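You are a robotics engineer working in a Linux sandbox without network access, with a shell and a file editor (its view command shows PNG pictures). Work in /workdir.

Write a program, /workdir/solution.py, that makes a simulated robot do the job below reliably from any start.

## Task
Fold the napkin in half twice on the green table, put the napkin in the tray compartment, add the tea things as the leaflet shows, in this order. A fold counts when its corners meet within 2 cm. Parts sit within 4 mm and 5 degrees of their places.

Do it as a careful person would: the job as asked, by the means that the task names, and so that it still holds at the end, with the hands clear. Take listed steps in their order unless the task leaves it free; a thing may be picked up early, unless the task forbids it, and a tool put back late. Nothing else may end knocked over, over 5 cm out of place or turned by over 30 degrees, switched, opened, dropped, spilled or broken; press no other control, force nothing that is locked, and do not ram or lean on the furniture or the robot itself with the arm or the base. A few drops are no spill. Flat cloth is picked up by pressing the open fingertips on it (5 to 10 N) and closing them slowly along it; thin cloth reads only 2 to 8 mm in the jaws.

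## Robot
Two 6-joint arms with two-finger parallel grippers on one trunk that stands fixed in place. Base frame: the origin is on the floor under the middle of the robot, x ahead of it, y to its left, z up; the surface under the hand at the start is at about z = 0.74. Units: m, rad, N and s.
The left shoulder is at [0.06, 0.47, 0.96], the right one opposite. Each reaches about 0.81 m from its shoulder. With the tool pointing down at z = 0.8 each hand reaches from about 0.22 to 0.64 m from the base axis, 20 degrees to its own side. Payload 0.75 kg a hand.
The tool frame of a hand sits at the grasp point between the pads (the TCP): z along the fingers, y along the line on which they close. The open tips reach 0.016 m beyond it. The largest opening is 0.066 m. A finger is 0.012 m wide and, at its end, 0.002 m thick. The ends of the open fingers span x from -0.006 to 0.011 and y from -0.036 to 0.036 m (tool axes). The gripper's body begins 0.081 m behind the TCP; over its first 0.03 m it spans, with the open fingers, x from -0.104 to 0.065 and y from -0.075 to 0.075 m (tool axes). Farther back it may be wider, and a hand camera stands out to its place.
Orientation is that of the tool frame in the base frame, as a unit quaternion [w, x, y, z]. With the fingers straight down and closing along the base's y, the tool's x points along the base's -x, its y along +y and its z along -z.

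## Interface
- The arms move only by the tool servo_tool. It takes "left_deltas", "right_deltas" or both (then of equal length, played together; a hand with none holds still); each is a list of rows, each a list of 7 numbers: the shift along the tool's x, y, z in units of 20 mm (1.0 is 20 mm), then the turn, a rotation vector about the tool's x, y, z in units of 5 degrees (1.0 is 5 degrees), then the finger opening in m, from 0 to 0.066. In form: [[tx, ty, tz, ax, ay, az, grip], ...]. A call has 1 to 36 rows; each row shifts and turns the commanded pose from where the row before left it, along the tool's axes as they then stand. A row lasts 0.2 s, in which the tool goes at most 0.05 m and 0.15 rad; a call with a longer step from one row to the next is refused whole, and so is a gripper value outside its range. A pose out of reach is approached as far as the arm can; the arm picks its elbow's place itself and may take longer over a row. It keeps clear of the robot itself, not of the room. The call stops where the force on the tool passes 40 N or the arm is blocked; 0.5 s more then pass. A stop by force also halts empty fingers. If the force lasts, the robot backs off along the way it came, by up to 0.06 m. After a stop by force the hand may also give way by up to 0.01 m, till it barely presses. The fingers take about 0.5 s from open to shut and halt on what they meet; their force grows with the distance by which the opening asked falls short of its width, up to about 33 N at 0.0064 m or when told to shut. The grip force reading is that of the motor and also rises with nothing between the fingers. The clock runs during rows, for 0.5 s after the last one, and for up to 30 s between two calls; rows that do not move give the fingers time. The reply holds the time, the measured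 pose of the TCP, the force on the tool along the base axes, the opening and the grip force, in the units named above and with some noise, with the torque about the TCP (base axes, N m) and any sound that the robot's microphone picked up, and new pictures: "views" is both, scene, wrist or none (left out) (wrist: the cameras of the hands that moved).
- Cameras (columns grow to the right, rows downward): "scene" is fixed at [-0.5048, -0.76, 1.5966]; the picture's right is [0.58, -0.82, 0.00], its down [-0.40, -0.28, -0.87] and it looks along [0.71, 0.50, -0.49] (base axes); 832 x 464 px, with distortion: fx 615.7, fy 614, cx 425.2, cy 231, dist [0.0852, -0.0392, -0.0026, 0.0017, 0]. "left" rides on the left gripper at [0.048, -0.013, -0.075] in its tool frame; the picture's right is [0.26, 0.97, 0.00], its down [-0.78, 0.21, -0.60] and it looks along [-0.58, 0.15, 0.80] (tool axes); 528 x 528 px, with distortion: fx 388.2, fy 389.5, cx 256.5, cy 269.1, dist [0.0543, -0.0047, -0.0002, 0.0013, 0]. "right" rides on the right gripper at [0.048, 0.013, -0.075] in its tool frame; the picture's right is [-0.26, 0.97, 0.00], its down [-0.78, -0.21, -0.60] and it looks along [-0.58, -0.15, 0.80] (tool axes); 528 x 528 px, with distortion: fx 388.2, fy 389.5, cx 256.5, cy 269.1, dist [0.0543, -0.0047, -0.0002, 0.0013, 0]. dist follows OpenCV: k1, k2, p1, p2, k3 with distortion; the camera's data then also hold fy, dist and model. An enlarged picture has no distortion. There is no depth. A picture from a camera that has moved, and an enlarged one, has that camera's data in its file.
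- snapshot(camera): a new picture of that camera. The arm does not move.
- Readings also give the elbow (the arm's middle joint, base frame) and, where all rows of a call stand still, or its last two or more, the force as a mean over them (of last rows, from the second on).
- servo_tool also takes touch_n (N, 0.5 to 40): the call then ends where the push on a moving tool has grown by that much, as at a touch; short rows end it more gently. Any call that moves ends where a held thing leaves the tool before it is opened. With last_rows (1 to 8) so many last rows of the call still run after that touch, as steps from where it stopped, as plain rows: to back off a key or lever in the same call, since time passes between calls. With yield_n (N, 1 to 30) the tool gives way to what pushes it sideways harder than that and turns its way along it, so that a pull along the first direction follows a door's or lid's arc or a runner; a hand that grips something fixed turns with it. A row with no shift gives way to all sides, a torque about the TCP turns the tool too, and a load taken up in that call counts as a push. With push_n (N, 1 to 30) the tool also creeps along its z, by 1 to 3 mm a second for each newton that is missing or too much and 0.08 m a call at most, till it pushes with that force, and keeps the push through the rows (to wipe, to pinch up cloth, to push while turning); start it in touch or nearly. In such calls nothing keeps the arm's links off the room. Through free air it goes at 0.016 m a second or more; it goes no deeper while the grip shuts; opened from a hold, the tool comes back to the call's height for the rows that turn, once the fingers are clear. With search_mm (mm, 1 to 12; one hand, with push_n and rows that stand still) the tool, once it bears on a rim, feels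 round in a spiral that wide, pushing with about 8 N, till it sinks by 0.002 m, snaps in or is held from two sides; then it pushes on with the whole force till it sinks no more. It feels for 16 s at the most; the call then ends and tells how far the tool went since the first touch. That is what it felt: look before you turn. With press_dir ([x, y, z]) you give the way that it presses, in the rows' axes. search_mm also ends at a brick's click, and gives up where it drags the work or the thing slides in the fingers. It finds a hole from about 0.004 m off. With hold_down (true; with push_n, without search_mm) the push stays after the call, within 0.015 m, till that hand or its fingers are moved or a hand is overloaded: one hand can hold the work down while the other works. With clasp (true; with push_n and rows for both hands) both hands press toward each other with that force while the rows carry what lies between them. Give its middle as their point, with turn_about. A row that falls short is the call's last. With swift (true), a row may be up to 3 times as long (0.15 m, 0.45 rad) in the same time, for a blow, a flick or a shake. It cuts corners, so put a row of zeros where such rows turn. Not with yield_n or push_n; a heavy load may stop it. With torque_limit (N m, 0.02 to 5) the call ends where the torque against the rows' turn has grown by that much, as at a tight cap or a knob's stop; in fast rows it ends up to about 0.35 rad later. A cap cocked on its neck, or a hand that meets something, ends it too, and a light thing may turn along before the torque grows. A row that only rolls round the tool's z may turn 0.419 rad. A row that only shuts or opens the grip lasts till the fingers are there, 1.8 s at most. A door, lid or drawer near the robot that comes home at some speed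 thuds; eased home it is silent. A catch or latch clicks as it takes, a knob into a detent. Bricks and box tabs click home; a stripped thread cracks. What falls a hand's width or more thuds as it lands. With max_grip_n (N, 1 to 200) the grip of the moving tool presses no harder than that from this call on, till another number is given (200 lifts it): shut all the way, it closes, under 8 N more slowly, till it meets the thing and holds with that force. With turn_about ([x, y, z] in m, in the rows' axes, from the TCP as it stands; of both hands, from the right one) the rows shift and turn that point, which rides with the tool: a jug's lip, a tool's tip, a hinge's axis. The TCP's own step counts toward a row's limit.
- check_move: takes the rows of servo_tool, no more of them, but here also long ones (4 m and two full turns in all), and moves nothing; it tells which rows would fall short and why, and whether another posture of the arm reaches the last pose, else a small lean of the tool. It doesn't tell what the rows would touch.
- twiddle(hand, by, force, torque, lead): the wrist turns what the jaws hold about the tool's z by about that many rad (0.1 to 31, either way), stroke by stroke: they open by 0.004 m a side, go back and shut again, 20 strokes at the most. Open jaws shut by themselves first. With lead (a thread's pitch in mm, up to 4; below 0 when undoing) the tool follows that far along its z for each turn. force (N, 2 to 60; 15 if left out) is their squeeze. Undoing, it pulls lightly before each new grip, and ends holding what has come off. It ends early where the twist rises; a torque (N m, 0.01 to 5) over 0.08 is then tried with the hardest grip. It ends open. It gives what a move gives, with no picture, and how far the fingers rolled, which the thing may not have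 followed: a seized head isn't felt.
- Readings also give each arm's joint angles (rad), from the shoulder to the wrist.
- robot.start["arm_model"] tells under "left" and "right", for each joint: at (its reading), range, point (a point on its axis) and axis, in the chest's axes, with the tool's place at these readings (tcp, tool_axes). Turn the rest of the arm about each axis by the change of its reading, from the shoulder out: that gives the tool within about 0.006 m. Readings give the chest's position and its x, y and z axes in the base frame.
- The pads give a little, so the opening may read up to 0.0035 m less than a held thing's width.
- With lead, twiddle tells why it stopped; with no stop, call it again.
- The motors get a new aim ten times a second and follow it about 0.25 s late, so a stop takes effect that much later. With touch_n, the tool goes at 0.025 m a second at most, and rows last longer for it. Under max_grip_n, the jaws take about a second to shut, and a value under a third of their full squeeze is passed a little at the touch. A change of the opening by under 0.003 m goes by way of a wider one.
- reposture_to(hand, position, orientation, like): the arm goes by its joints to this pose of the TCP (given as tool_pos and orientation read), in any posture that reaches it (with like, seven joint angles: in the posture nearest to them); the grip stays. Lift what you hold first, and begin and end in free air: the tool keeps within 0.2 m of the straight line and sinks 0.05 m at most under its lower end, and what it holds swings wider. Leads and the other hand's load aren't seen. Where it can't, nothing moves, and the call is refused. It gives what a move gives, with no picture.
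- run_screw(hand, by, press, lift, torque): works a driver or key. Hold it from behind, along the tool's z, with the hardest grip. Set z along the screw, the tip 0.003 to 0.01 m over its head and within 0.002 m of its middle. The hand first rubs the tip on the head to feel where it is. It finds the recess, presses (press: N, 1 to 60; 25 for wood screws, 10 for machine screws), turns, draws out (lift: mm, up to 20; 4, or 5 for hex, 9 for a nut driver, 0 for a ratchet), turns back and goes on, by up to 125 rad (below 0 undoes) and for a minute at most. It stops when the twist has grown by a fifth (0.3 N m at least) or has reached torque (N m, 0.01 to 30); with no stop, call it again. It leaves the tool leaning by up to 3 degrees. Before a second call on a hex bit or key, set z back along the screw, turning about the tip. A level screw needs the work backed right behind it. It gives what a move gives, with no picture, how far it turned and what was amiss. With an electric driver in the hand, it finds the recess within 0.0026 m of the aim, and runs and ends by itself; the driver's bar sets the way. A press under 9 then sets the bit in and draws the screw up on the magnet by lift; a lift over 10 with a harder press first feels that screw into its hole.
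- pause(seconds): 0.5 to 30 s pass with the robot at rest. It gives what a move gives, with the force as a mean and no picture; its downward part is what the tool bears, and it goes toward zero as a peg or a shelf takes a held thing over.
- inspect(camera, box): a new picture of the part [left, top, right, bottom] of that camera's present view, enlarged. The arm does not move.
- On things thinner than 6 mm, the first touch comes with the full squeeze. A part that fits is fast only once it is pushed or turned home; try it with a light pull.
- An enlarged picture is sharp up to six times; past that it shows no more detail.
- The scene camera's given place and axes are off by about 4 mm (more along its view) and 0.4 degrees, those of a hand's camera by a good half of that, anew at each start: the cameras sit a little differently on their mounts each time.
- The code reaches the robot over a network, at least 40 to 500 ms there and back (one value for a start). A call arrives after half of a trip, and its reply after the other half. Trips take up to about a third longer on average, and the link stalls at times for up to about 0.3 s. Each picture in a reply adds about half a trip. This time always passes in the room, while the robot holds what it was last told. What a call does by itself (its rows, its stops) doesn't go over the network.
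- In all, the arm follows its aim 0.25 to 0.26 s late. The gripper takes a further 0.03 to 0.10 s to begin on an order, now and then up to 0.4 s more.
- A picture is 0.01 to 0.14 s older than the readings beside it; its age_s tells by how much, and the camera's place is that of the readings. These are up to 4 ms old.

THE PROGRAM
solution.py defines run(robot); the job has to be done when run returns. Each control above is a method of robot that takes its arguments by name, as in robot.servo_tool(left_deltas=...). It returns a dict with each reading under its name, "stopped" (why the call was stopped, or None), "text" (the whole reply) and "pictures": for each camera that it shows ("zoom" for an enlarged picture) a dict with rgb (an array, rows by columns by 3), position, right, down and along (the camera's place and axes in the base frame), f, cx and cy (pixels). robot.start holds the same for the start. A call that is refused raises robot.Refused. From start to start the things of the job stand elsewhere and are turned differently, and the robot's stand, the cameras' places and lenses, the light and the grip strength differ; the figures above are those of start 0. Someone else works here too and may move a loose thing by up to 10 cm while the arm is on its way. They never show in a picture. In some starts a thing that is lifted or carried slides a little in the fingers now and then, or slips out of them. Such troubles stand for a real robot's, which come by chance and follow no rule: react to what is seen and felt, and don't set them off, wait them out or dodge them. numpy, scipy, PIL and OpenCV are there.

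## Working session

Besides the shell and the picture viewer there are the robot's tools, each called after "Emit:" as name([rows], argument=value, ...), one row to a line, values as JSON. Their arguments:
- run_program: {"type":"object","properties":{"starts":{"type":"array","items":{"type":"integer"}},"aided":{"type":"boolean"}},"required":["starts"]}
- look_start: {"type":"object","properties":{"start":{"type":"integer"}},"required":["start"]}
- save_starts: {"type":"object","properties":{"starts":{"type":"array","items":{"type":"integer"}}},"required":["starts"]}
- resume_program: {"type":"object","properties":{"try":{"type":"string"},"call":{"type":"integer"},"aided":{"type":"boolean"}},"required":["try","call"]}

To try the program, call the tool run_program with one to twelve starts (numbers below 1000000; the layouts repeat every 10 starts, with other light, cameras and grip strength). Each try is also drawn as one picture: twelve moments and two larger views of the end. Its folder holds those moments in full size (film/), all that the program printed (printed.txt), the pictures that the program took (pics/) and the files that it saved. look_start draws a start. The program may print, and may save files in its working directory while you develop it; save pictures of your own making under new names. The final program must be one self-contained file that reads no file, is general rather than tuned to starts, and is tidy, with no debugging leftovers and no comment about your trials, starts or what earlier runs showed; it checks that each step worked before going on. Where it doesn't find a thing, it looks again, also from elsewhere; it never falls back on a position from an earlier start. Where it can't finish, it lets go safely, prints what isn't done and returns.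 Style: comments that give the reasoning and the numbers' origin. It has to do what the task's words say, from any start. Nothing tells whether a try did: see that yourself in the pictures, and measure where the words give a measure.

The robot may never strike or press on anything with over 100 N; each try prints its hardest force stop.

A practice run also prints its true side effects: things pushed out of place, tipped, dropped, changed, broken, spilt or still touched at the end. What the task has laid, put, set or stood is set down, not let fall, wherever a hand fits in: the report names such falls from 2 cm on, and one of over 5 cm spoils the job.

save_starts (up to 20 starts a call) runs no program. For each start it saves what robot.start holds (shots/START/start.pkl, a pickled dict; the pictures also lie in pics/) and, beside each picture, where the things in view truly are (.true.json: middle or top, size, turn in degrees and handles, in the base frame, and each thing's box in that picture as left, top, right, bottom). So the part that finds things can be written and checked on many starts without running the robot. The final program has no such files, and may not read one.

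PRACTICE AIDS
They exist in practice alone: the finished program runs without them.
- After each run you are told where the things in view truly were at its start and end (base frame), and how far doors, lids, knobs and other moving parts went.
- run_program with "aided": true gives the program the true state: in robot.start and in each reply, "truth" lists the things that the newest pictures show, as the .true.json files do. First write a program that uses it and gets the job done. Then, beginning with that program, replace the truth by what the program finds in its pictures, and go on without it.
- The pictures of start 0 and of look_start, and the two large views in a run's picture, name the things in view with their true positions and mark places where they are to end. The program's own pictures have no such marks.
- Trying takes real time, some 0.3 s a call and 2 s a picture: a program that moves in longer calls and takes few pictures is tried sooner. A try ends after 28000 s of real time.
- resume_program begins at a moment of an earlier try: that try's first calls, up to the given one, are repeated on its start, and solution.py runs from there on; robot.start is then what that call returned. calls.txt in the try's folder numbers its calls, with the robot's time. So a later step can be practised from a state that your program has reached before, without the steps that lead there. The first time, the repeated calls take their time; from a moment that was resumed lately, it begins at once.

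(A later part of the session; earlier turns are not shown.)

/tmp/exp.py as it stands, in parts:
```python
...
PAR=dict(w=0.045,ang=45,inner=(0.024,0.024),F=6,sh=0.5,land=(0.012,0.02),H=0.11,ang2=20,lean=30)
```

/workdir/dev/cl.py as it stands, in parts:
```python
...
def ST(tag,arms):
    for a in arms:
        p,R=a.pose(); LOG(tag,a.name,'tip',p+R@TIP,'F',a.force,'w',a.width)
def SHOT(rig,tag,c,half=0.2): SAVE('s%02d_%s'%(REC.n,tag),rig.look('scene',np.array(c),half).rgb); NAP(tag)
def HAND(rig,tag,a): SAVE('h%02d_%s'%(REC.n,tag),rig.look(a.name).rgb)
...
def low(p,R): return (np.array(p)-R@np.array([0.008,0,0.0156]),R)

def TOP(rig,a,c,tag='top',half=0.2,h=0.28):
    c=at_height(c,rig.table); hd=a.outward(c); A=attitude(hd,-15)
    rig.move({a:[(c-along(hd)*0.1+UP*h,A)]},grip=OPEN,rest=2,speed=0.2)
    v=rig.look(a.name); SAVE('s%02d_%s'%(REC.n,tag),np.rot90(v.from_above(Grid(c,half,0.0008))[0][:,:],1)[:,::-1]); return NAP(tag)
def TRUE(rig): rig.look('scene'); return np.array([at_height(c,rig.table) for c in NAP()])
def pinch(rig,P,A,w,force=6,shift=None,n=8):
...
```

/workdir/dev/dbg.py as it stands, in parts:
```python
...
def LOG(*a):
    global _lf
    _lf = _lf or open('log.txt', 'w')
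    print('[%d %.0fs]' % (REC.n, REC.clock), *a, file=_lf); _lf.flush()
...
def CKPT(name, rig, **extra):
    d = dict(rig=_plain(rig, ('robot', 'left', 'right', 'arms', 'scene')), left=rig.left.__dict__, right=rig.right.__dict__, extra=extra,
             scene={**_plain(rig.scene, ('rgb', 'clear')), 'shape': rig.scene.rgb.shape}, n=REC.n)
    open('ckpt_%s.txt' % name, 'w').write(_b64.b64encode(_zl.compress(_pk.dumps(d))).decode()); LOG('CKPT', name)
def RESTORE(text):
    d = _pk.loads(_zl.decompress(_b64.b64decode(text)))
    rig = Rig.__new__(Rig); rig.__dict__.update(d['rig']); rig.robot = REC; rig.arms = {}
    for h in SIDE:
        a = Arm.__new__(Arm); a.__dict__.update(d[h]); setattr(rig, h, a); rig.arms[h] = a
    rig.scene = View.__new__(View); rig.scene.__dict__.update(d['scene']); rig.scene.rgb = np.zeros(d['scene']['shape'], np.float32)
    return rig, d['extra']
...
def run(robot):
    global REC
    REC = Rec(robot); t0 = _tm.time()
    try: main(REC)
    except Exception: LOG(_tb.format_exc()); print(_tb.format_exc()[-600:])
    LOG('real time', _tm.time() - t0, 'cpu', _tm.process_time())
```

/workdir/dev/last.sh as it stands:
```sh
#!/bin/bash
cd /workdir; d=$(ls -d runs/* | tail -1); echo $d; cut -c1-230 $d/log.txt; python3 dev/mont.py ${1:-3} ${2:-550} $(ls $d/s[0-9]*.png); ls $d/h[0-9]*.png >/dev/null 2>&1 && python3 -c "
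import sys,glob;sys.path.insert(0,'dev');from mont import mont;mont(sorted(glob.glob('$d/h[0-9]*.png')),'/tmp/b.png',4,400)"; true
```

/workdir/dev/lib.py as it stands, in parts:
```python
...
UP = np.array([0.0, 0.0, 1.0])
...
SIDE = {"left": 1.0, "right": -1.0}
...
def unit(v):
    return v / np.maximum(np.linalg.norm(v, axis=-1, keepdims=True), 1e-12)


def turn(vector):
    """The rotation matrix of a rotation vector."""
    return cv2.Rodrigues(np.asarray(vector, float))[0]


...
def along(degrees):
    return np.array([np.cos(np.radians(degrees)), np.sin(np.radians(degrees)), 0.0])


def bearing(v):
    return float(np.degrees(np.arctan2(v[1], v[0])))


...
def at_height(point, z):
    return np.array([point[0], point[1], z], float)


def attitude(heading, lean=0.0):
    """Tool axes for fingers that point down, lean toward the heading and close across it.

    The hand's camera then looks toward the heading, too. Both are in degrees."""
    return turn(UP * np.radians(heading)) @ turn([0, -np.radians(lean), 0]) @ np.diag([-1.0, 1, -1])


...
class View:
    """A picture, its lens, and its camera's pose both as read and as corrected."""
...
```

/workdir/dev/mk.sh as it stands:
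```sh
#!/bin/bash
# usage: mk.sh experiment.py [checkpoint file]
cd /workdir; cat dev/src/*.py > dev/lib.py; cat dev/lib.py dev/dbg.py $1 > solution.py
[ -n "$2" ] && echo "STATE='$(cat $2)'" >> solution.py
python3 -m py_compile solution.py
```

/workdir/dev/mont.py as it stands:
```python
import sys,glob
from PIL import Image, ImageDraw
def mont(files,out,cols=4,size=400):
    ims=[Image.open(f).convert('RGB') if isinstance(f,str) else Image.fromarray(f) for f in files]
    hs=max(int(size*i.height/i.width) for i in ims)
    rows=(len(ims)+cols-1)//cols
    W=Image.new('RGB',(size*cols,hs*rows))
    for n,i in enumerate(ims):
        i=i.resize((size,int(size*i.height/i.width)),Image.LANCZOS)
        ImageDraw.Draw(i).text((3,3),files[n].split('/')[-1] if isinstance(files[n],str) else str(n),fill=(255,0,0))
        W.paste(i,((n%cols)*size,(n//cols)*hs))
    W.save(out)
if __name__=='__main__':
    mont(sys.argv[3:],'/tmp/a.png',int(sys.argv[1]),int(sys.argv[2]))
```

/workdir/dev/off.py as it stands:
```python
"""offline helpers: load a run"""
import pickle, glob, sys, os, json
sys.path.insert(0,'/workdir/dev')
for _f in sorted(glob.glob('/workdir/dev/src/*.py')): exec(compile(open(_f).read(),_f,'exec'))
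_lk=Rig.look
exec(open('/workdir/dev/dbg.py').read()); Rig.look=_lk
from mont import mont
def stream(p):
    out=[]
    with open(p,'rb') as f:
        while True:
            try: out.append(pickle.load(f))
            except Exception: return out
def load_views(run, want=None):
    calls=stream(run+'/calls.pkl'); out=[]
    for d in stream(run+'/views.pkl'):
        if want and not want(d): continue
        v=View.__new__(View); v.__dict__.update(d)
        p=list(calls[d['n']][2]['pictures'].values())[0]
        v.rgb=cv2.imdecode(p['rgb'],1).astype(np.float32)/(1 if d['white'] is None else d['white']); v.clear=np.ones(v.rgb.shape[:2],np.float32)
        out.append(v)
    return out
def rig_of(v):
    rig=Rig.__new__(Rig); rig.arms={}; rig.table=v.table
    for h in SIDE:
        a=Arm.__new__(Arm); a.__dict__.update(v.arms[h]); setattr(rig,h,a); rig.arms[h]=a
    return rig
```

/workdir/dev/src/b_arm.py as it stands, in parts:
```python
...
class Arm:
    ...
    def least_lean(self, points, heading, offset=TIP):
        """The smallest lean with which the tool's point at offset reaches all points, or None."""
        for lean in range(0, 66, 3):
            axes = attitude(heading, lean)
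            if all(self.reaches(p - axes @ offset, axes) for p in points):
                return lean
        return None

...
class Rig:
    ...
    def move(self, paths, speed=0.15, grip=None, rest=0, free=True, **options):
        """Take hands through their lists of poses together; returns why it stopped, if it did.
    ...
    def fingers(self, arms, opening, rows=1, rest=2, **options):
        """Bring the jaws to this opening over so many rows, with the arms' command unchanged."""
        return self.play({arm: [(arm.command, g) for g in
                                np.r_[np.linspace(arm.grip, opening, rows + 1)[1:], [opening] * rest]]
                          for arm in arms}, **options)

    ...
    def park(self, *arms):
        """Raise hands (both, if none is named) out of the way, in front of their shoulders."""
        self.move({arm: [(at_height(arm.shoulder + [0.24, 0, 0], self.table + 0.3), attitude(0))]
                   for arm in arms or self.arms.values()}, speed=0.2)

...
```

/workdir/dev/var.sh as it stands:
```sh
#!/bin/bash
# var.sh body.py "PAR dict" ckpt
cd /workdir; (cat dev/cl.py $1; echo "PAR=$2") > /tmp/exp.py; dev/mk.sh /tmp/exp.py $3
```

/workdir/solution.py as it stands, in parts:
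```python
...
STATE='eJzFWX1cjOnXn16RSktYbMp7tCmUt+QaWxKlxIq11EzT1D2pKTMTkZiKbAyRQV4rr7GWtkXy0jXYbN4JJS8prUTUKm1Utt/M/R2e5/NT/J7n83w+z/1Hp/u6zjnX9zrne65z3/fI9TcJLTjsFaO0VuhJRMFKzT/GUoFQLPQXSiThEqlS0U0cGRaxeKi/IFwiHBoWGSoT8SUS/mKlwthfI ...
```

```bash
cd /workdir && dev/last.sh 3 550
```

```text
runs/012_start1
[1 25s]  own [[0.306, 0.191, 0.74], [0.323, -0.128, 0.74], [0.642, -0.111, 0.74], [0.625, 0.208, 0.74]] top 0.74 open 1.0 {}
[1 25s] 30
[6 35s] press right tip [ 0.6323 -0.1023  0.7442] F [ 0.2 -1.7 19.2] w 0.0456
[7 38s] shut right tip [ 0.6187 -0.0949  0.7443] F [21. 10.  9.] w 0.0019
[10 41s] up right tip [ 0.6059 -0.0877  0.7724] F [21.7 13.7 -7.5] w 0.0019
[11 41s]  own [[0.32, 0.182, 0.74], [0.332, -0.137, 0.74], [0.606, -0.088, 0.769], [0.64, 0.193, 0.74]] top 0.778 open 0.99 {}
[11 41s] 15
[16 52s] press left tip [0.6343 0.1824 0.7424] F [-2.2  1.1 19.6] w 0.0449
[17 54s] shut left tip [0.6177 0.1749 0.7425] F [23.  -8.4 11.2] w 0.0019
[20 58s] up left tip [0.6052 0.1671 0.7689] F [ 24.4 -11.5  -6. ] w 0.0019
[21 58s]  own [[0.327, 0.194, 0.74], [0.332, -0.126, 0.74], [0.605, -0.087, 0.773], [0.604, 0.166, 0.766]] top 0.781 open 0.94 {}
[22 62s] mid right tip [ 0.4275 -0.0977  0.8546] F [10.2 11.2 -3.2] w 0.0019
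[22 62s] mid left tip [0.423  0.1722 0.8507] F [10.6 -9.6 -3.6] w 0.0019
[23 62s] mid own [[0.329, 0.191, 0.74], [0.341, -0.129, 0.74], [0.427, -0.099, 0.85], [0.421, 0.17, 0.848]] top 0.86 open 0.48 {}
[24 66s] down right tip [ 0.3471 -0.1013  0.7586] F [-3.7 -7.1  5.5] w 0.0019
[24 66s] down left tip [0.3424 0.1729 0.7539] F [ 2.2 -2.4  2.9] w 0.0019
[25 66s] down own [[0.32, 0.192, 0.74], [0.34, -0.127, 0.74], [0.347, -0.102, 0.754], [0.341, 0.172, 0.751]] top 0.763 open 0.44 {}
[29 69s] open own [[0.32, 0.193, 0.74], [0.34, -0.127, 0.74], [0.357, -0.098, 0.756], [0.344, 0.17, 0.743]] top 0.764 open 0.44 {}
[31 74s] Traceback (most recent call last):
  File "solution.py", line 662, in run
    try: main(REC)
         ~~~~^^^^^
  File "solution.py", line 707, in main
    rig.move({a:[low(Q[a]+UP*0.1-ex_*0.02,arc(a,np.pi)[1])] for a in P},speed=0.08); rig.park(L); C=TOP(rig,R,m-ex_*0.08); SHOT(rig,'end',m-ex_*0.08)
                                                                                                    ~~~^^^^^^^^^^^^^^^^^^
  File "solution.py", line 677, in TOP
    rig.move({a:[(c-along(hd)*0.1+UP*h,A)]},grip=OPEN,rest=2,speed=0.2)
    ~~~~~~~~^^^^^^^^^^^^^^^^^^^^^^^^^^^^^^^^^^^^^^^^^^^^^^^^^^^^^^^^^^^
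  File "solution.py", line 326, in move
    ends = {a: a.command_for(*between(last[a], goals[a], k / count)) for a in paths}
               ~~~~~~~~~~~~~^^^^^^^^^^^^^^^^^^^^^^^^^^^^^^^^^^^^^^^^
  File "solution.py", line 277, in command_for
    goal = self.solve(position, axes, self.goal + misread) - misread
           ~~~~~~~~~~^^^^^^^^^^^^^^^^^^^^^^^^^^^^^^^^^^^^^
  File "solution.py", line 199, in solve
    raise Trouble(f"the {self.name} hand can't reach {np.round(position, 3)}")
<run_path>.Trouble: the right hand can't reach [ 0.34  -0.043  1.021]

[31 74s] real time 137.01078176498413 cpu 1.26918707
```

View /tmp/b.png

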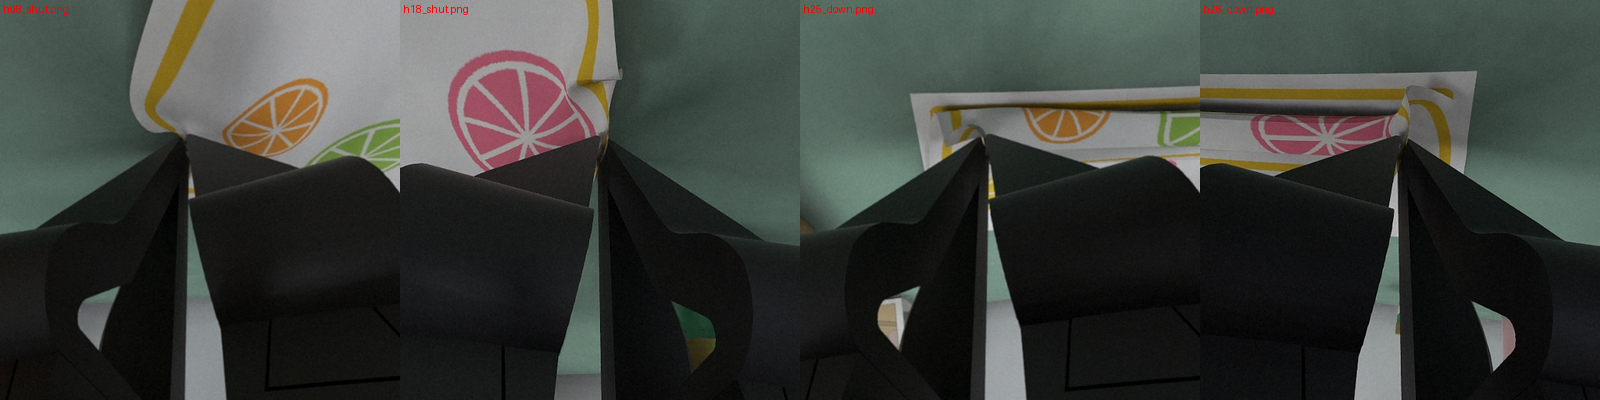

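```bash
cd /workdir && ls runs/012_start1/film; python3 -c "
import sys,glob;sys.path.insert(0,'dev');from mont import mont;d='runs/012_start1';mont(sorted(glob.glob(d+'/s[0-9]*.png'))+sorted(glob.glob(d+'/film/*'))[-3:],'/tmp/a.png',3,600)"
```

```text
00_25s.png
01_25s.png
02_30s.png
03_35s.png
04_41s.png
05_41s.png
06_52s.png
07_58s.png
08_58s.png
09_66s.png
10_71s.png
11_74s.png
```

View /tmp/a.png

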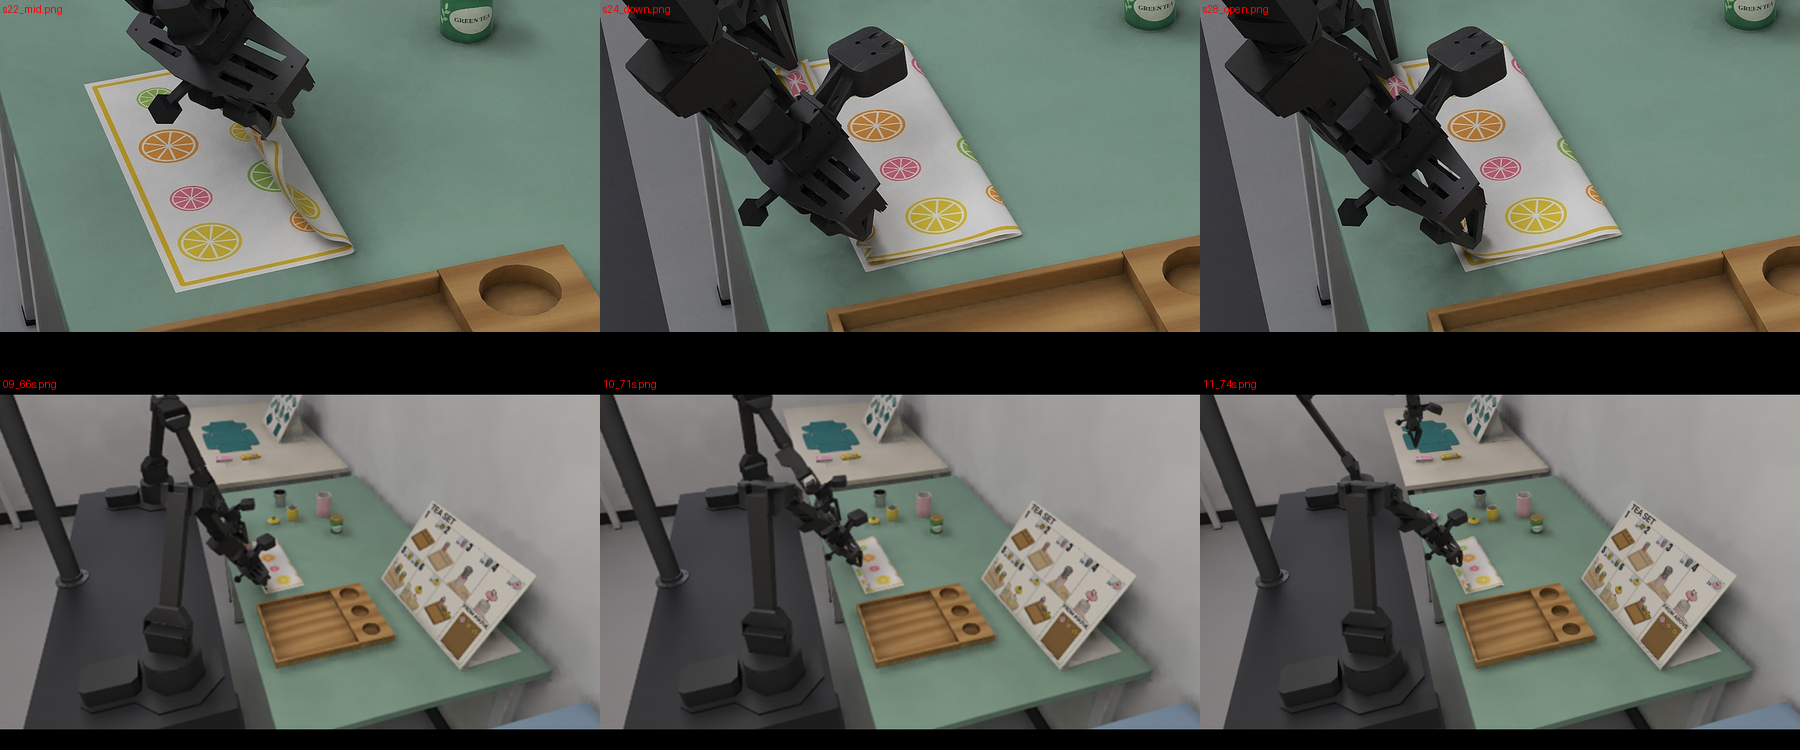

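```bash
cd /workdir && python3 - <<'E'
s=open('dev/cl.py').read()
s=s.replace("h=0.28):","h=0.22):").replace("A=attitude(hd,-15)","A=attitude(hd,-10)").replace("along(hd)*0.1+UP*h","along(hd)*0.13+UP*h")
open('dev/cl.py','w').write(s)
E
dev/var.sh dev/e9b.py "dict(w=0.04,ang=45,inner=(0.02,0.02),F=5,sh=0.5,land=(0.016,0.018),H=0.12,ang2=125,lean=0)" runs/007_start1/ckpt_cal.txt
cat > dev/last.sh <<'E'
#!/bin/bash
cd /workdir; d=$(ls -d runs/* | tail -1); echo $d; cut -c1-200 $d/log.txt | grep -v '^  \|^Trace' | sed 's/0\.\([0-9]\)/.\1/g; s/, /,/g; s/ {}//'; python3 dev/mont.py ${1:-4} ${2:-420} $(ls $d/[sh][0-9]*.png | awk -F/ '{print substr($NF,2), $0}' | sort -n | cut -d' ' -f2); true
E
sed -i 's/print(_tb.format_exc()\[-600:\])/print(_tb.format_exc()[-150:])/' dev/dbg.py
```

```text
(no output)
```

Emit:
resume_program(try="007_start1", call=22, aided=true)

```text
start 1: the program ran to its end; ended at 55 s after 18 calls; force stops 0; side effects: tea napkin is still touched; picture: runs/013_start1/film.png
truly, at the start (base frame, m): napkin middle [0.474, 0.04, 0.74], its own corners [[0.306, 0.191, 0.74], [0.323, -0.128, 0.74], [0.642, -0.111, 0.74], [0.625, 0.208, 0.74]], 100% lying open; green table top [0.614, 0.0, 0.74], turned -90.0 degrees; tray compartment top [0.418, -0.315, 0.746], turned -90.0 degrees; pink tea beaker middle [0.69, 0.318, 0.785], turned -56.0 degrees; steel tea strainer middle [0.537, 0.449, 0.773], turned -92.0 degrees; panda lid middle [0.315, 0.407, 0.759], turned -72.0 degrees; green tea caddy middle [0.692, 0.176, 0.771], turned -94.0 degrees; yellow sugar pot middle [0.556, 0.322, 0.766], turned -77.0 degrees; yellow sugar lid middle [0.475, 0.318, 0.755], turned -106.0 degrees
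truly, at the end (base frame, m): napkin middle [0.485, 0.038, 0.742], its own corners [[0.319, 0.191, 0.74], [0.334, -0.129, 0.74], [0.629, -0.093, 0.746], [0.605, 0.175, 0.771]], 99% lying open; green table top [0.614, 0.0, 0.74], turned -90.0 degrees; tray compartment top [0.418, -0.315, 0.746], turned -90.0 degrees; pink tea beaker middle [0.69, 0.318, 0.785], turned -56.0 degrees; steel tea strainer middle [0.537, 0.449, 0.773], turned -92.0 degrees; panda lid middle [0.315, 0.407, 0.759], turned -72.0 degrees; green tea caddy middle [0.692, 0.176, 0.771], turned -94.0 degrees; yellow sugar pot middle [0.556, 0.322, 0.766], turned -77.0 degrees; yellow sugar lid middle [0.475, 0.318, 0.755], turned -106.0 degrees; bamboo tea tray middle [0.466, -0.315, 0.752], turned -90.0 degrees; tea tray leaflet middle [0.83, -0.371, 0.873], turned -87.0 degrees
```

```bash
cd /workdir && dev/last.sh
```

```text
runs/013_start1
[1 25s]  own [[.306,.191,.74],[.323,-.128,.74],[.642,-.111,.74],[.625,.208,.74]] top .74 open 1.0
[1 25s] 30
[5 34s] press right tip [ .6366 -.1036  .7439] F [22.1 12.7 17.6] w .0398
[6 37s] shut right tip [ .6236 -.0979  .7447] F [11.3  4.1  7.8] w .0
[9 40s] up right tip [ .6108 -.0937  .77  ] F [2.9 13.4 -8.4] w .0
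[10 40s]  own [[.317,.183,.74],[.329,-.136,.74],[.625,-.103,.744],[.637,.196,.74]] top .745 open 1.0
[10 40s] 15
[14 49s] press left tip [.6316 .1893 .7427] F [22.  -9.1 14.8] w .0398
[15 52s] shut left tip [.6171 .1818 .7427] F [22.8 -7.6  6.1] w .0017
[18 55s] up left tip [.6059 .1754 .7737] F [ 22.6 -1.4  -6.3] w .0017
[18 55s] real time 78.18758535385132 cpu .679166178
```

View /tmp/a.png

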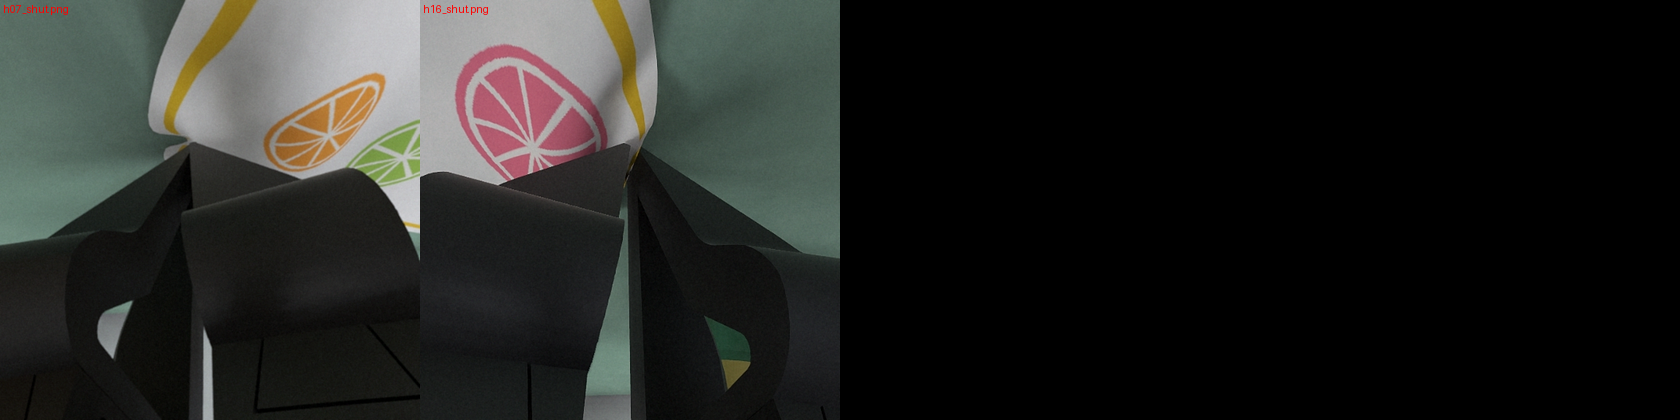

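```bash
cd /workdir && dev/var.sh dev/e9b.py "dict(w=0.045,ang=45,inner=(0.026,0.026),F=6,sh=0.5,land=(0.018,0.02),H=0.12,ang2=125,lean=0)" runs/007_start1/ckpt_cal.txt
```

```text
(no output)
```

Emit:
resume_program(try="007_start1", call=22, aided=true)

```text
start 1: the program ran to its end; ended at 82 s after 34 calls; force stops 0; side effects: none; picture: runs/014_start1/film.png
truly, at the start (base frame, m): napkin middle [0.474, 0.04, 0.74], its own corners [[0.306, 0.191, 0.74], [0.323, -0.128, 0.74], [0.642, -0.111, 0.74], [0.625, 0.208, 0.74]], 100% lying open; green table top [0.614, 0.0, 0.74], turned -90.0 degrees; tray compartment top [0.418, -0.315, 0.746], turned -90.0 degrees; pink tea beaker middle [0.69, 0.318, 0.785], turned -56.0 degrees; steel tea strainer middle [0.537, 0.449, 0.773], turned -92.0 degrees; panda lid middle [0.315, 0.407, 0.759], turned -72.0 degrees; green tea caddy middle [0.692, 0.176, 0.771], turned -94.0 degrees; yellow sugar pot middle [0.556, 0.322, 0.766], turned -77.0 degrees; yellow sugar lid middle [0.475, 0.318, 0.755], turned -106.0 degrees
truly, at the end (base frame, m): napkin middle [0.384, 0.036, 0.743], its own corners [[0.325, 0.192, 0.74], [0.348, -0.127, 0.74], [0.33, -0.097, 0.751], [0.335, 0.154, 0.755]], 45% lying open; green table top [0.614, 0.0, 0.74], turned -90.0 degrees; tray compartment top [0.418, -0.315, 0.746], turned -90.0 degrees; pink tea beaker middle [0.69, 0.318, 0.785], turned -56.0 degrees; steel tea strainer middle [0.537, 0.449, 0.773], turned -92.0 degrees; panda lid middle [0.315, 0.407, 0.759], turned -72.0 degrees; green tea caddy middle [0.692, 0.176, 0.771], turned -94.0 degrees; yellow sugar pot middle [0.556, 0.322, 0.766], turned -77.0 degrees; bamboo tea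 tray middle [0.466, -0.315, 0.752], turned -90.0 degrees
```

```bash
cd /workdir && dev/last.sh
```

```text
runs/014_start1
[1 25s]  own [[.306,.191,.74],[.323,-.128,.74],[.642,-.111,.74],[.625,.208,.74]] top .74 open 1.0
[1 25s] 30
[5 35s] press right tip [ .6322 -.1002  .7439] F [ .5  .9 19.9] w .0449
[6 38s] shut right tip [ .6185 -.0932  .7445] F [22.1 1.7  9.9] w .0017
[9 41s] up right tip [ .6047 -.0875  .7713] F [19.2 12.8 -8.1] w .0017
[10 41s]  own [[.318,.177,.74],[.337,-.142,.74],[.604,-.088,.767],[.638,.195,.74]] top .777 open .97
[10 41s] 15
[15 51s] press left tip [.6275 .1836 .7423] F [-13.1   5.8  22.3] w .0447
[16 54s] shut left tip [.6154 .1745 .7427] F [18.4 -6.2 1.1] w .0015
[19 57s] up left tip [.6022 .1676 .7705] F [ 22.3 -1.2  -5.9] w .0015
[20 57s]  own [[.331,.193,.74],[.339,-.126,.74],[.604,-.087,.772],[.601,.166,.769]] top .78 open .9
[21 62s] mid right tip [ .431  -.0937  .8574] F [14.9 14.2 -1. ] w .0015
[21 62s] mid left tip [.4241 .1678 .8569] F [ 14.8 -1.6  -2.3] w .0015
[22 62s] mid own [[.328,.192,.74],[.347,-.128,.74],[.43,-.094,.853],[.422,.166,.855]] top .866 open .47
[23 65s] down right tip [ .3544 -.0972  .7528] F [-.5  1.6  3.9] w .0017
[23 65s] down left tip [.3454 .1685 .7529] F [ 1.6 -3.   4.5] w .0015
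[24 65s] down own [[.326,.192,.74],[.347,-.127,.74],[.353,-.098,.746],[.344,.166,.751]] top .762 open .41
[28 69s] open own [[.325,.192,.74],[.348,-.127,.74],[.351,-.099,.75],[.333,.153,.755]] top .761 open .42
[32 79s] top own [[.325,.192,.74],[.348,-.127,.74],[.33,-.097,.751],[.335,.154,.755]] top .761 open .45
[33 79s] end own [[.325,.192,.74],[.348,-.127,.74],[.33,-.097,.751],[.335,.154,.755]] top .761 open .45
[33 79s] MISS [ .01  -.038  .015] [-.018  .03   .011]
[34 82s] CKPT fold1
[34 82s] real time 173.1263484954834 cpu 1.405730765
```

View /tmp/a.png

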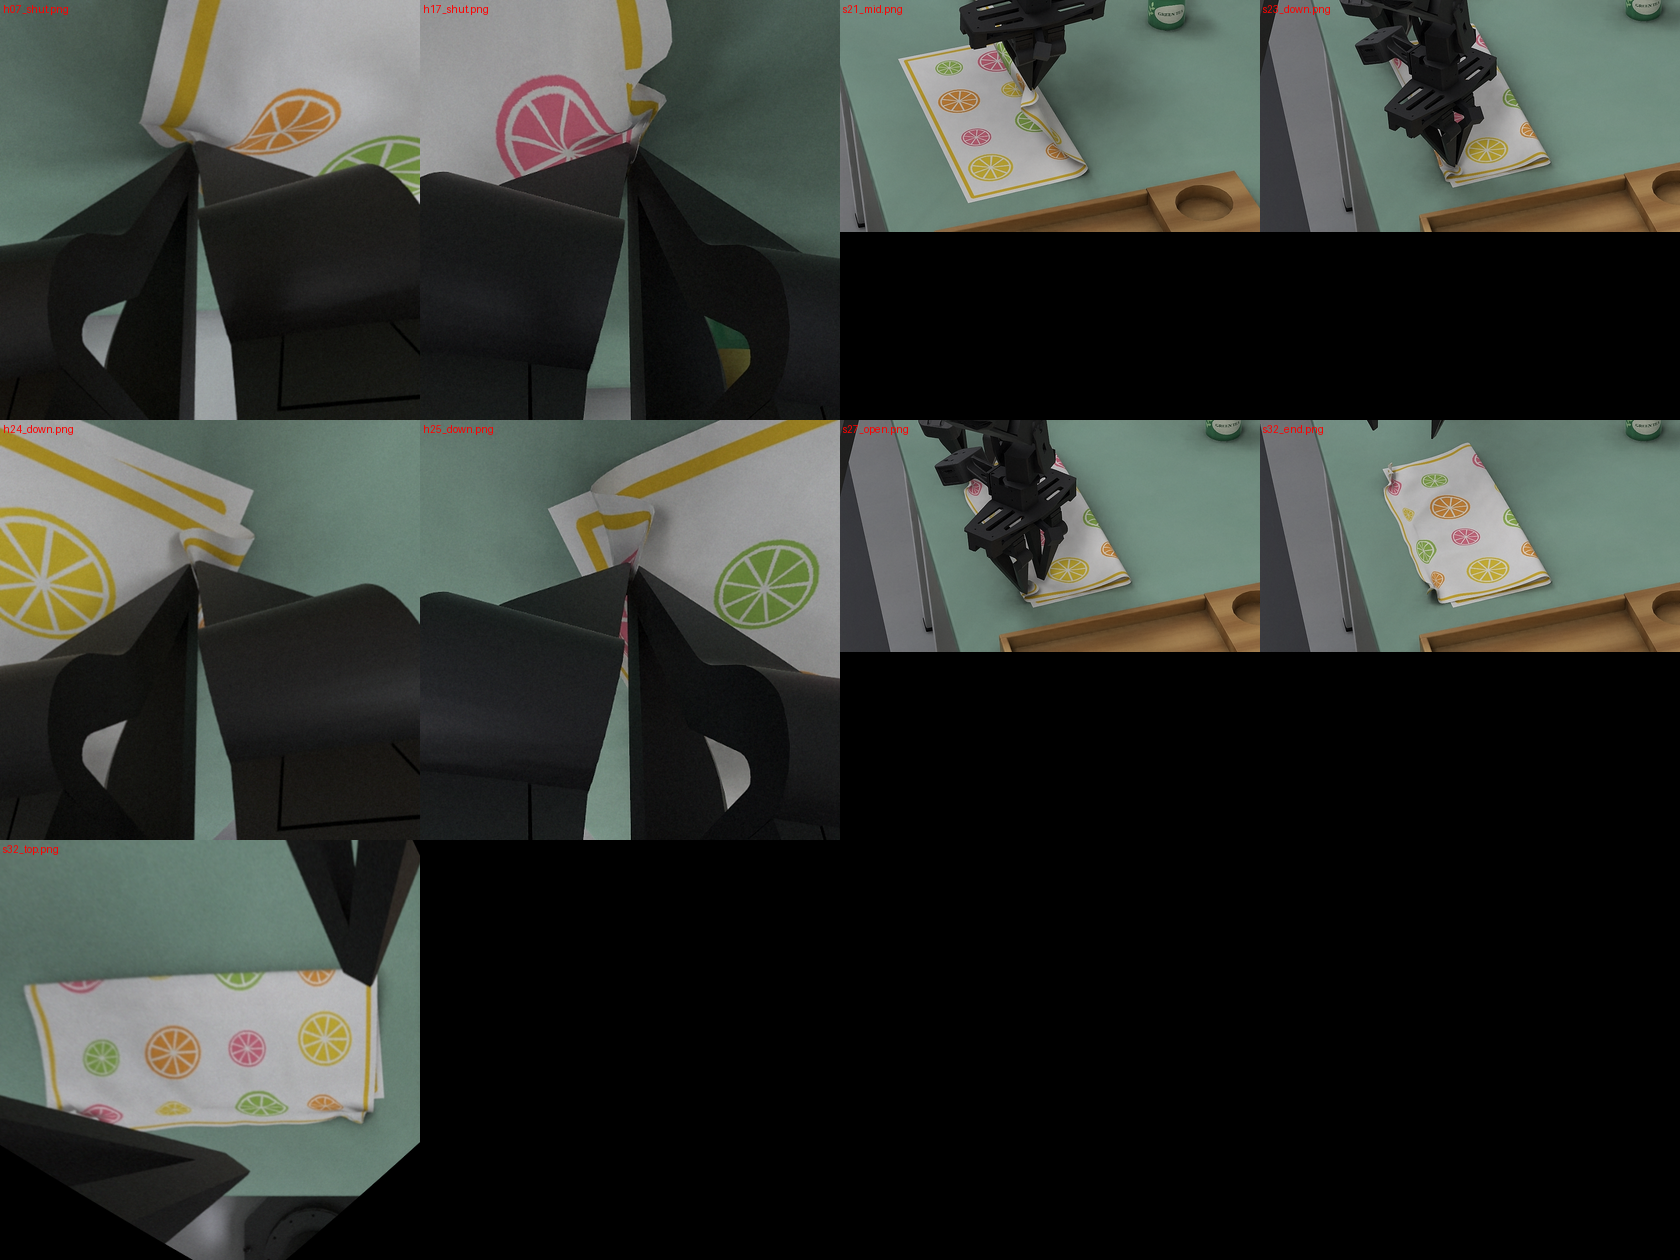

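```bash
cd /workdir && cat > /tmp/t.py <<'E'
exec(open('/workdir/dev/off.py').read())
s=pickle.load(open('shots/0/start.pkl','rb')); v=View('scene',s['pictures']['scene'])
for px in [(165,248),(300,305),(420,354),(660,452),(765,275),(690,462)]:
    d=v.axes@np.r_[(np.array(px)-v.centre)/v.focal,1]
    print(px,[(v.place+d*(z-v.place[2])/d[2]).round(3) for z in (0.74,0.89)])
print(s['arm_model']['right']['point'][:2])
E
python3 /tmp/t.py
cat > dev/e10b.py <<'E'
def main(robot):
    rig,ex=RESTORE(STATE); m=ex['middle']; L,R=rig.left,rig.right; L.push=R.push=0.
    w=PAR['w']; C=TRUE(rig); ey=unit(C[0]-C[1]); ex_=np.cross(ey,UP)
    A={a:attitude(bearing(ex_)-90*SIDE[a.name],PAR['lean']) for a in (L,R)}
    P={a:C[k]-SIDE[a.name]*ey*PAR['side']+ex_*(PAR['inner']-w/2) for a,k in((L,0),(R,1))}
    pinch(rig,P,A,w,PAR['F']); HAND(rig,'shut',R); HAND(rig,'shut',L); SHOT(rig,'shut',m-ex_*0.08)
    rig.move({a:[low(P[a]+UP*0.02-ex_*0.02,A[a]),low(P[a]+UP*0.11-ex_*0.045,A[a])] for a in P},speed=0.07,rest=1); ST('up',P); SHOT(rig,'up',m-ex_*0.08)
    if min(a.width for a in P)<0.0004: return
    C=TRUE(rig)
    Q={a:C[k]-ex_*PAR['inner']-SIDE[a.name]*ey*PAR['side'] for a,k in((L,3),(R,2))}
    rig.move({a:[low(Q[a]-ex_*d+UP*h,A[a]) for d,h in((0.15,0.12),(0.09,0.10),(0.04,0.06))] for a in P},speed=0.08,rest=1); ST('mid',P); SHOT(rig,'mid',m-ex_*0.08); HAND(rig,'mid',R)
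    C=TRUE(rig)
    Q={a:C[k]-ex_*PAR['inner']-SIDE[a.name]*ey*PAR['side'] for a,k in((L,3),(R,2))}
    rig.move({a:[low(Q[a]-ex_*d+UP*h,A[a]) for d,h in((0.01,0.03),(0,0.01))] for a in P},speed=0.05,rest=1); ST('down',P); SHOT(rig,'down',m-ex_*0.08); HAND(rig,'down',R)
    CKPT('down',rig,middle=m)
    rig.fingers(P,0.03,rows=3); SHOT(rig,'open',m-ex_*0.08)
    rig.move({a:[low(Q[a]+UP*0.03+ex_*0.02,A[a]),low(Q[a]+UP*0.1,A[a])] for a in P},speed=0.08); rig.park(L); C=TOP(rig,R,m-ex_*0.05); SHOT(rig,'end',m-ex_*0.05)
    LOG('MISS',C[0]-C[3],C[1]-C[2]); rig.park(); CKPT('fold1',rig,middle=m)
E
sed -i 's/h=0.22):/h=0.24):/; s/hd=a.outward(c); A=attitude(hd,-10)/hd=a.outward(c); A=attitude(hd,0)/; s/along(hd)\*0.13+UP\*h/along(hd)*0.07+UP*h/' dev/cl.py
dev/var.sh dev/e10b.py "dict(w=0.045,inner=0.033,side=0.035,F=5,lean=8)" runs/007_start1/ckpt_cal.txt
```

```text
(165, 248) [array([0.265, 0.651, 0.74 ]), array([0.13 , 0.404, 0.89 ])]
(300, 305) [array([0.289, 0.161, 0.74 ]), array([ 0.15 , -0.001,  0.89 ])]
(420, 354) [array([ 0.31 , -0.171,  0.74 ]), array([ 0.167, -0.275,  0.89 ])]
(660, 452) [array([ 0.341, -0.662,  0.74 ]), array([ 0.193, -0.679,  0.89 ])]
(765, 275) [array([ 1.061, -0.709,  0.74 ]), array([ 0.787, -0.718,  0.89 ])]
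(690, 462) [array([ 0.349, -0.711,  0.74 ]), array([ 0.199, -0.719,  0.89 ])]
[[0.06, -0.47, -0.048], [0.06, -0.47, 0.0]]
```

Emit:
resume_program(try="007_start1", call=22, aided=true)

```text
start 1: the program ran to its end; ended at 67 s after 29 calls; force stops 0; side effects: none; picture: runs/015_start1/film.png
truly, at the start (base frame, m): napkin middle [0.474, 0.04, 0.74], its own corners [[0.306, 0.191, 0.74], [0.323, -0.128, 0.74], [0.642, -0.111, 0.74], [0.625, 0.208, 0.74]], 100% lying open; green table top [0.614, 0.0, 0.74], turned -90.0 degrees; tray compartment top [0.418, -0.315, 0.746], turned -90.0 degrees; pink tea beaker middle [0.69, 0.318, 0.785], turned -56.0 degrees; steel tea strainer middle [0.537, 0.449, 0.773], turned -92.0 degrees; panda lid middle [0.315, 0.407, 0.759], turned -72.0 degrees; green tea caddy middle [0.692, 0.176, 0.771], turned -94.0 degrees; yellow sugar pot middle [0.556, 0.322, 0.766], turned -77.0 degrees; yellow sugar lid middle [0.475, 0.318, 0.755], turned -106.0 degrees
truly, at the end (base frame, m): napkin middle [0.428, 0.033, 0.741], its own corners [[0.46, 0.187, 0.758], [0.473, -0.096, 0.757], [0.521, -0.12, 0.74], [0.496, 0.199, 0.74]], 52% lying open; green table top [0.614, 0.0, 0.74], turned -90.0 degrees; tray compartment top [0.418, -0.315, 0.746], turned -90.0 degrees; pink tea beaker middle [0.69, 0.318, 0.785], turned -56.0 degrees; steel tea strainer middle [0.537, 0.449, 0.773], turned -92.0 degrees; panda lid middle [0.315, 0.407, 0.759], turned -72.0 degrees; green tea caddy middle [0.692, 0.176, 0.771], turned -94.0 degrees; yellow sugar pot middle [0.556, 0.322, 0.766], turned -77.0 degrees; bamboo tea tray middle [0.466, -0.315, 0.752], turned -90.0 degrees
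```

```bash
cd /workdir && dev/last.sh
```

```text
runs/015_start1
[1 25s]  own [[.306,.191,.74],[.323,-.128,.74],[.642,-.111,.74],[.625,.208,.74]] top .74 open 1.0
[6 35s] press left tip [.3198 .151  .742 ] F [ 7.4 -7.2 22.7] w .0461
[6 35s] press right tip [ .3319 -.087   .7425] F [-2.  -1.6 21.9] w .0449
[7 40s] shut left tip [.3188 .1522 .742 ] F [ 5.2 -4.2 24.7] w .0017
[7 40s] shut right tip [ .3333 -.0872  .7427] F [ 4.2  3.  21.8] w .0015
[11 41s] shut own [[.296,.177,.74],[.318,-.099,.74],[.616,-.113,.74],[.6,.206,.74]] top .753 open .94
[12 45s] up left tip [.2731 .1526 .8491] F [ .9  1.  -8. ] w .0015
[12 45s] up right tip [ .2881 -.0895  .8522] F [ 3.9  5.9 -5.9] w .0015
[13 45s] up own [[.252,.181,.847],[.275,-.098,.841],[.508,-.122,.74],[.497,.198,.74]] top .859 open .74
[14 45s]  own [[.252,.181,.847],[.274,-.098,.841],[.508,-.122,.74],[.497,.198,.74]] top .859 open .74
[15 48s] mid left tip [.4276 .153  .8028] F [-11.6   7.1   2.4] w .0015
[15 48s] mid right tip [ .4291 -.0851  .8016] F [-13.6 -13.1   1.5] w .0015
[16 48s] mid own [[.408,.182,.8],[.414,-.096,.794],[.51,-.122,.74],[.494,.198,.74]] top .813 open .52
[18 48s]  own [[.408,.182,.8],[.414,-.097,.795],[.51,-.122,.74],[.494,.198,.74]] top .813 open .52
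[19 52s] down left tip [.4612 .1554 .7515] F [-11.9   7.5   5.1] w .0015
[19 52s] down right tip [ .476  -.0838  .7517] F [-15.9 -12.3   3.9] w .0015
[20 52s] down own [[.446,.189,.748],[.461,-.099,.748],[.521,-.12,.74],[.496,.199,.74]] top .761 open .52
[21 52s] CKPT down
[23 55s] open own [[.46,.187,.758],[.473,-.096,.757],[.521,-.12,.74],[.496,.199,.74]] top .758 open .52
[27 63s] top own [[.46,.187,.758],[.473,-.096,.757],[.521,-.12,.74],[.496,.199,.74]] top .758 open .52
[28 63s] end own [[.46,.187,.758],[.473,-.096,.757],[.521,-.12,.74],[.496,.199,.74]] top .758 open .52
[28 63s] MISS [-.036 -.012  .018] [-.048  .024  .017]
[29 66s] CKPT fold1
[29 66s] real time 116.20178079605103 cpu 1.501933905
```

View /tmp/a.png

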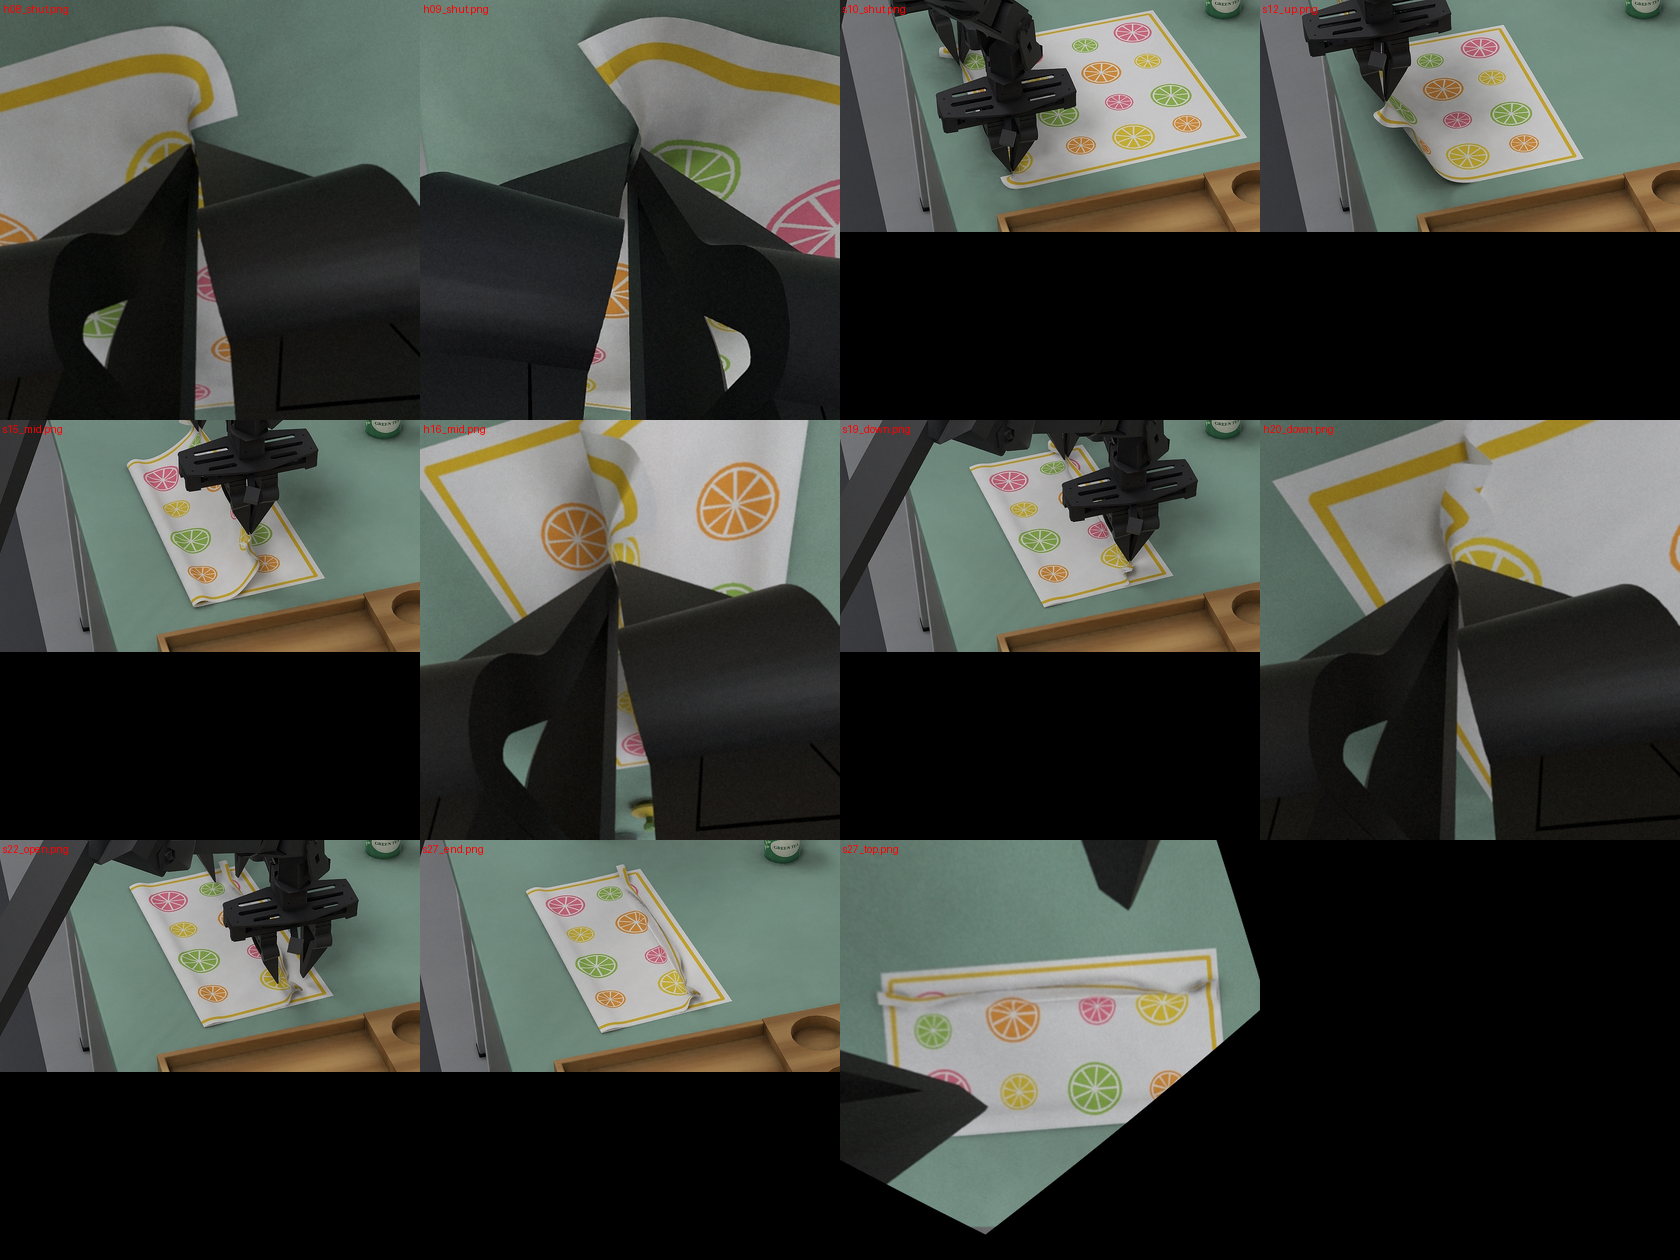

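```bash
cd /workdir && cat > dev/e11b.py <<'E'
def main(robot):
    rig,ex=RESTORE(STATE); m=ex['middle']; L,R=rig.left,rig.right; L.push=R.push=0.
    w=PAR['w']; C=TRUE(rig); ey=unit(C[0]-C[1]); ex_=np.cross(ey,UP); c=C.mean(0)
    A={a:attitude(bearing(ex_)-90*SIDE[a.name],PAR['lean']) for a in (L,R)}
    P={a:c+SIDE[a.name]*ey*(0.16-PAR['side']) for a in (L,R)}
    pinch(rig,P,A,w,PAR['F']); HAND(rig,'shut',R); SHOT(rig,'shut',m)
    H=0.16-w/2; sh=-ey*0.04
    rig.move({a:[low(P[a]+UP*0.08,A[a]),low(P[a]+UP*(H+0.008)+sh+ex_*0.02,A[a])] for a in P},speed=0.07,rest=2); ST('up',P); SHOT(rig,'up',m)
    if min(a.width for a in P)<0.0004: return
    def way(a,d,h,r): return low(P[a]+sh+ex_*(0.02-d)+UP*h,turn(-ey*np.radians(r))@A[a])
    rig.move({a:[way(a,*x) for x in((0.03,H-0.012,5),(0.08,H-0.06,15))] for a in P},speed=0.06,rest=1); SHOT(rig,'mid',m-ex_*0.08)
    rig.move({a:[way(a,*x) for x in((0.13,0.04,25),(0.165,0.008,30))] for a in P},speed=0.06,rest=1); ST('down',P); SHOT(rig,'down',m-ex_*0.08)
    rig.fingers(P,0.016,rows=2)
    rig.move({a:[way(a,*x) for x in((0.19,0.035,30),(0.16,0.12,0))] for a in P},speed=0.08); rig.park(L); C=TOP(rig,R,m-ex_*0.05+sh); SHOT(rig,'end',m-ex_*0.05)
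    LOG('MISS',C[0]-C[3],C[1]-C[2]); CKPT('fold1',rig,middle=m)
    ey=unit(at_height(C[0]+C[3]-C[1]-C[2],0)); ex_=np.cross(ey,UP); c=at_height(C.mean(0),rig.table)-ex_*0.08
    A={R:attitude(bearing(ex_),R.least_lean([c-UP*0.02],bearing(ex_)))}; P={R:c}; LOG(A[R][2,2])
    pinch(rig,P,A,w,PAR['F']); HAND(rig,'shut',R)
    rig.move({a:[low(P[a]+UP*0.08,A[a]),low(P[a]+UP*(H+0.02),turn(ex_*0.15)@A[a])] for a in P},speed=0.07,rest=2); ST('up',P); SHOT(rig,'up',c)
    def way(a,d,h,r): return low(P[a]+ey*(0.03-d)+UP*h,turn(ex_*np.radians(r))@A[a])
    rig.move({a:[way(a,*x) for x in((0,H+0.02,15),(0.03,H-0.012,15),(0.08,H-0.06,20))] for a in P},speed=0.06,rest=1); SHOT(rig,'mid',c)
    rig.move({a:[way(a,*x) for x in((0.13,0.04,30),(0.16,0.01,30))] for a in P},speed=0.06,rest=1); ST('down',P); SHOT(rig,'down',c)
    rig.fingers(P,0.02,rows=2)
    rig.move({a:[way(a,*x) for x in((0.18,0.04,30),(0.16,0.12,0))] for a in P},speed=0.08); C=TOP(rig,R,c-ey*0.05); SHOT(rig,'end',c-ey*0.05,half=0.12)
    CKPT('fold2',rig,middle=m)
E
dev/var.sh dev/e11b.py "dict(w=0.045,side=0.04,F=5,lean=15)" runs/007_start1/ckpt_cal.txt
```

```text
(no output)
```

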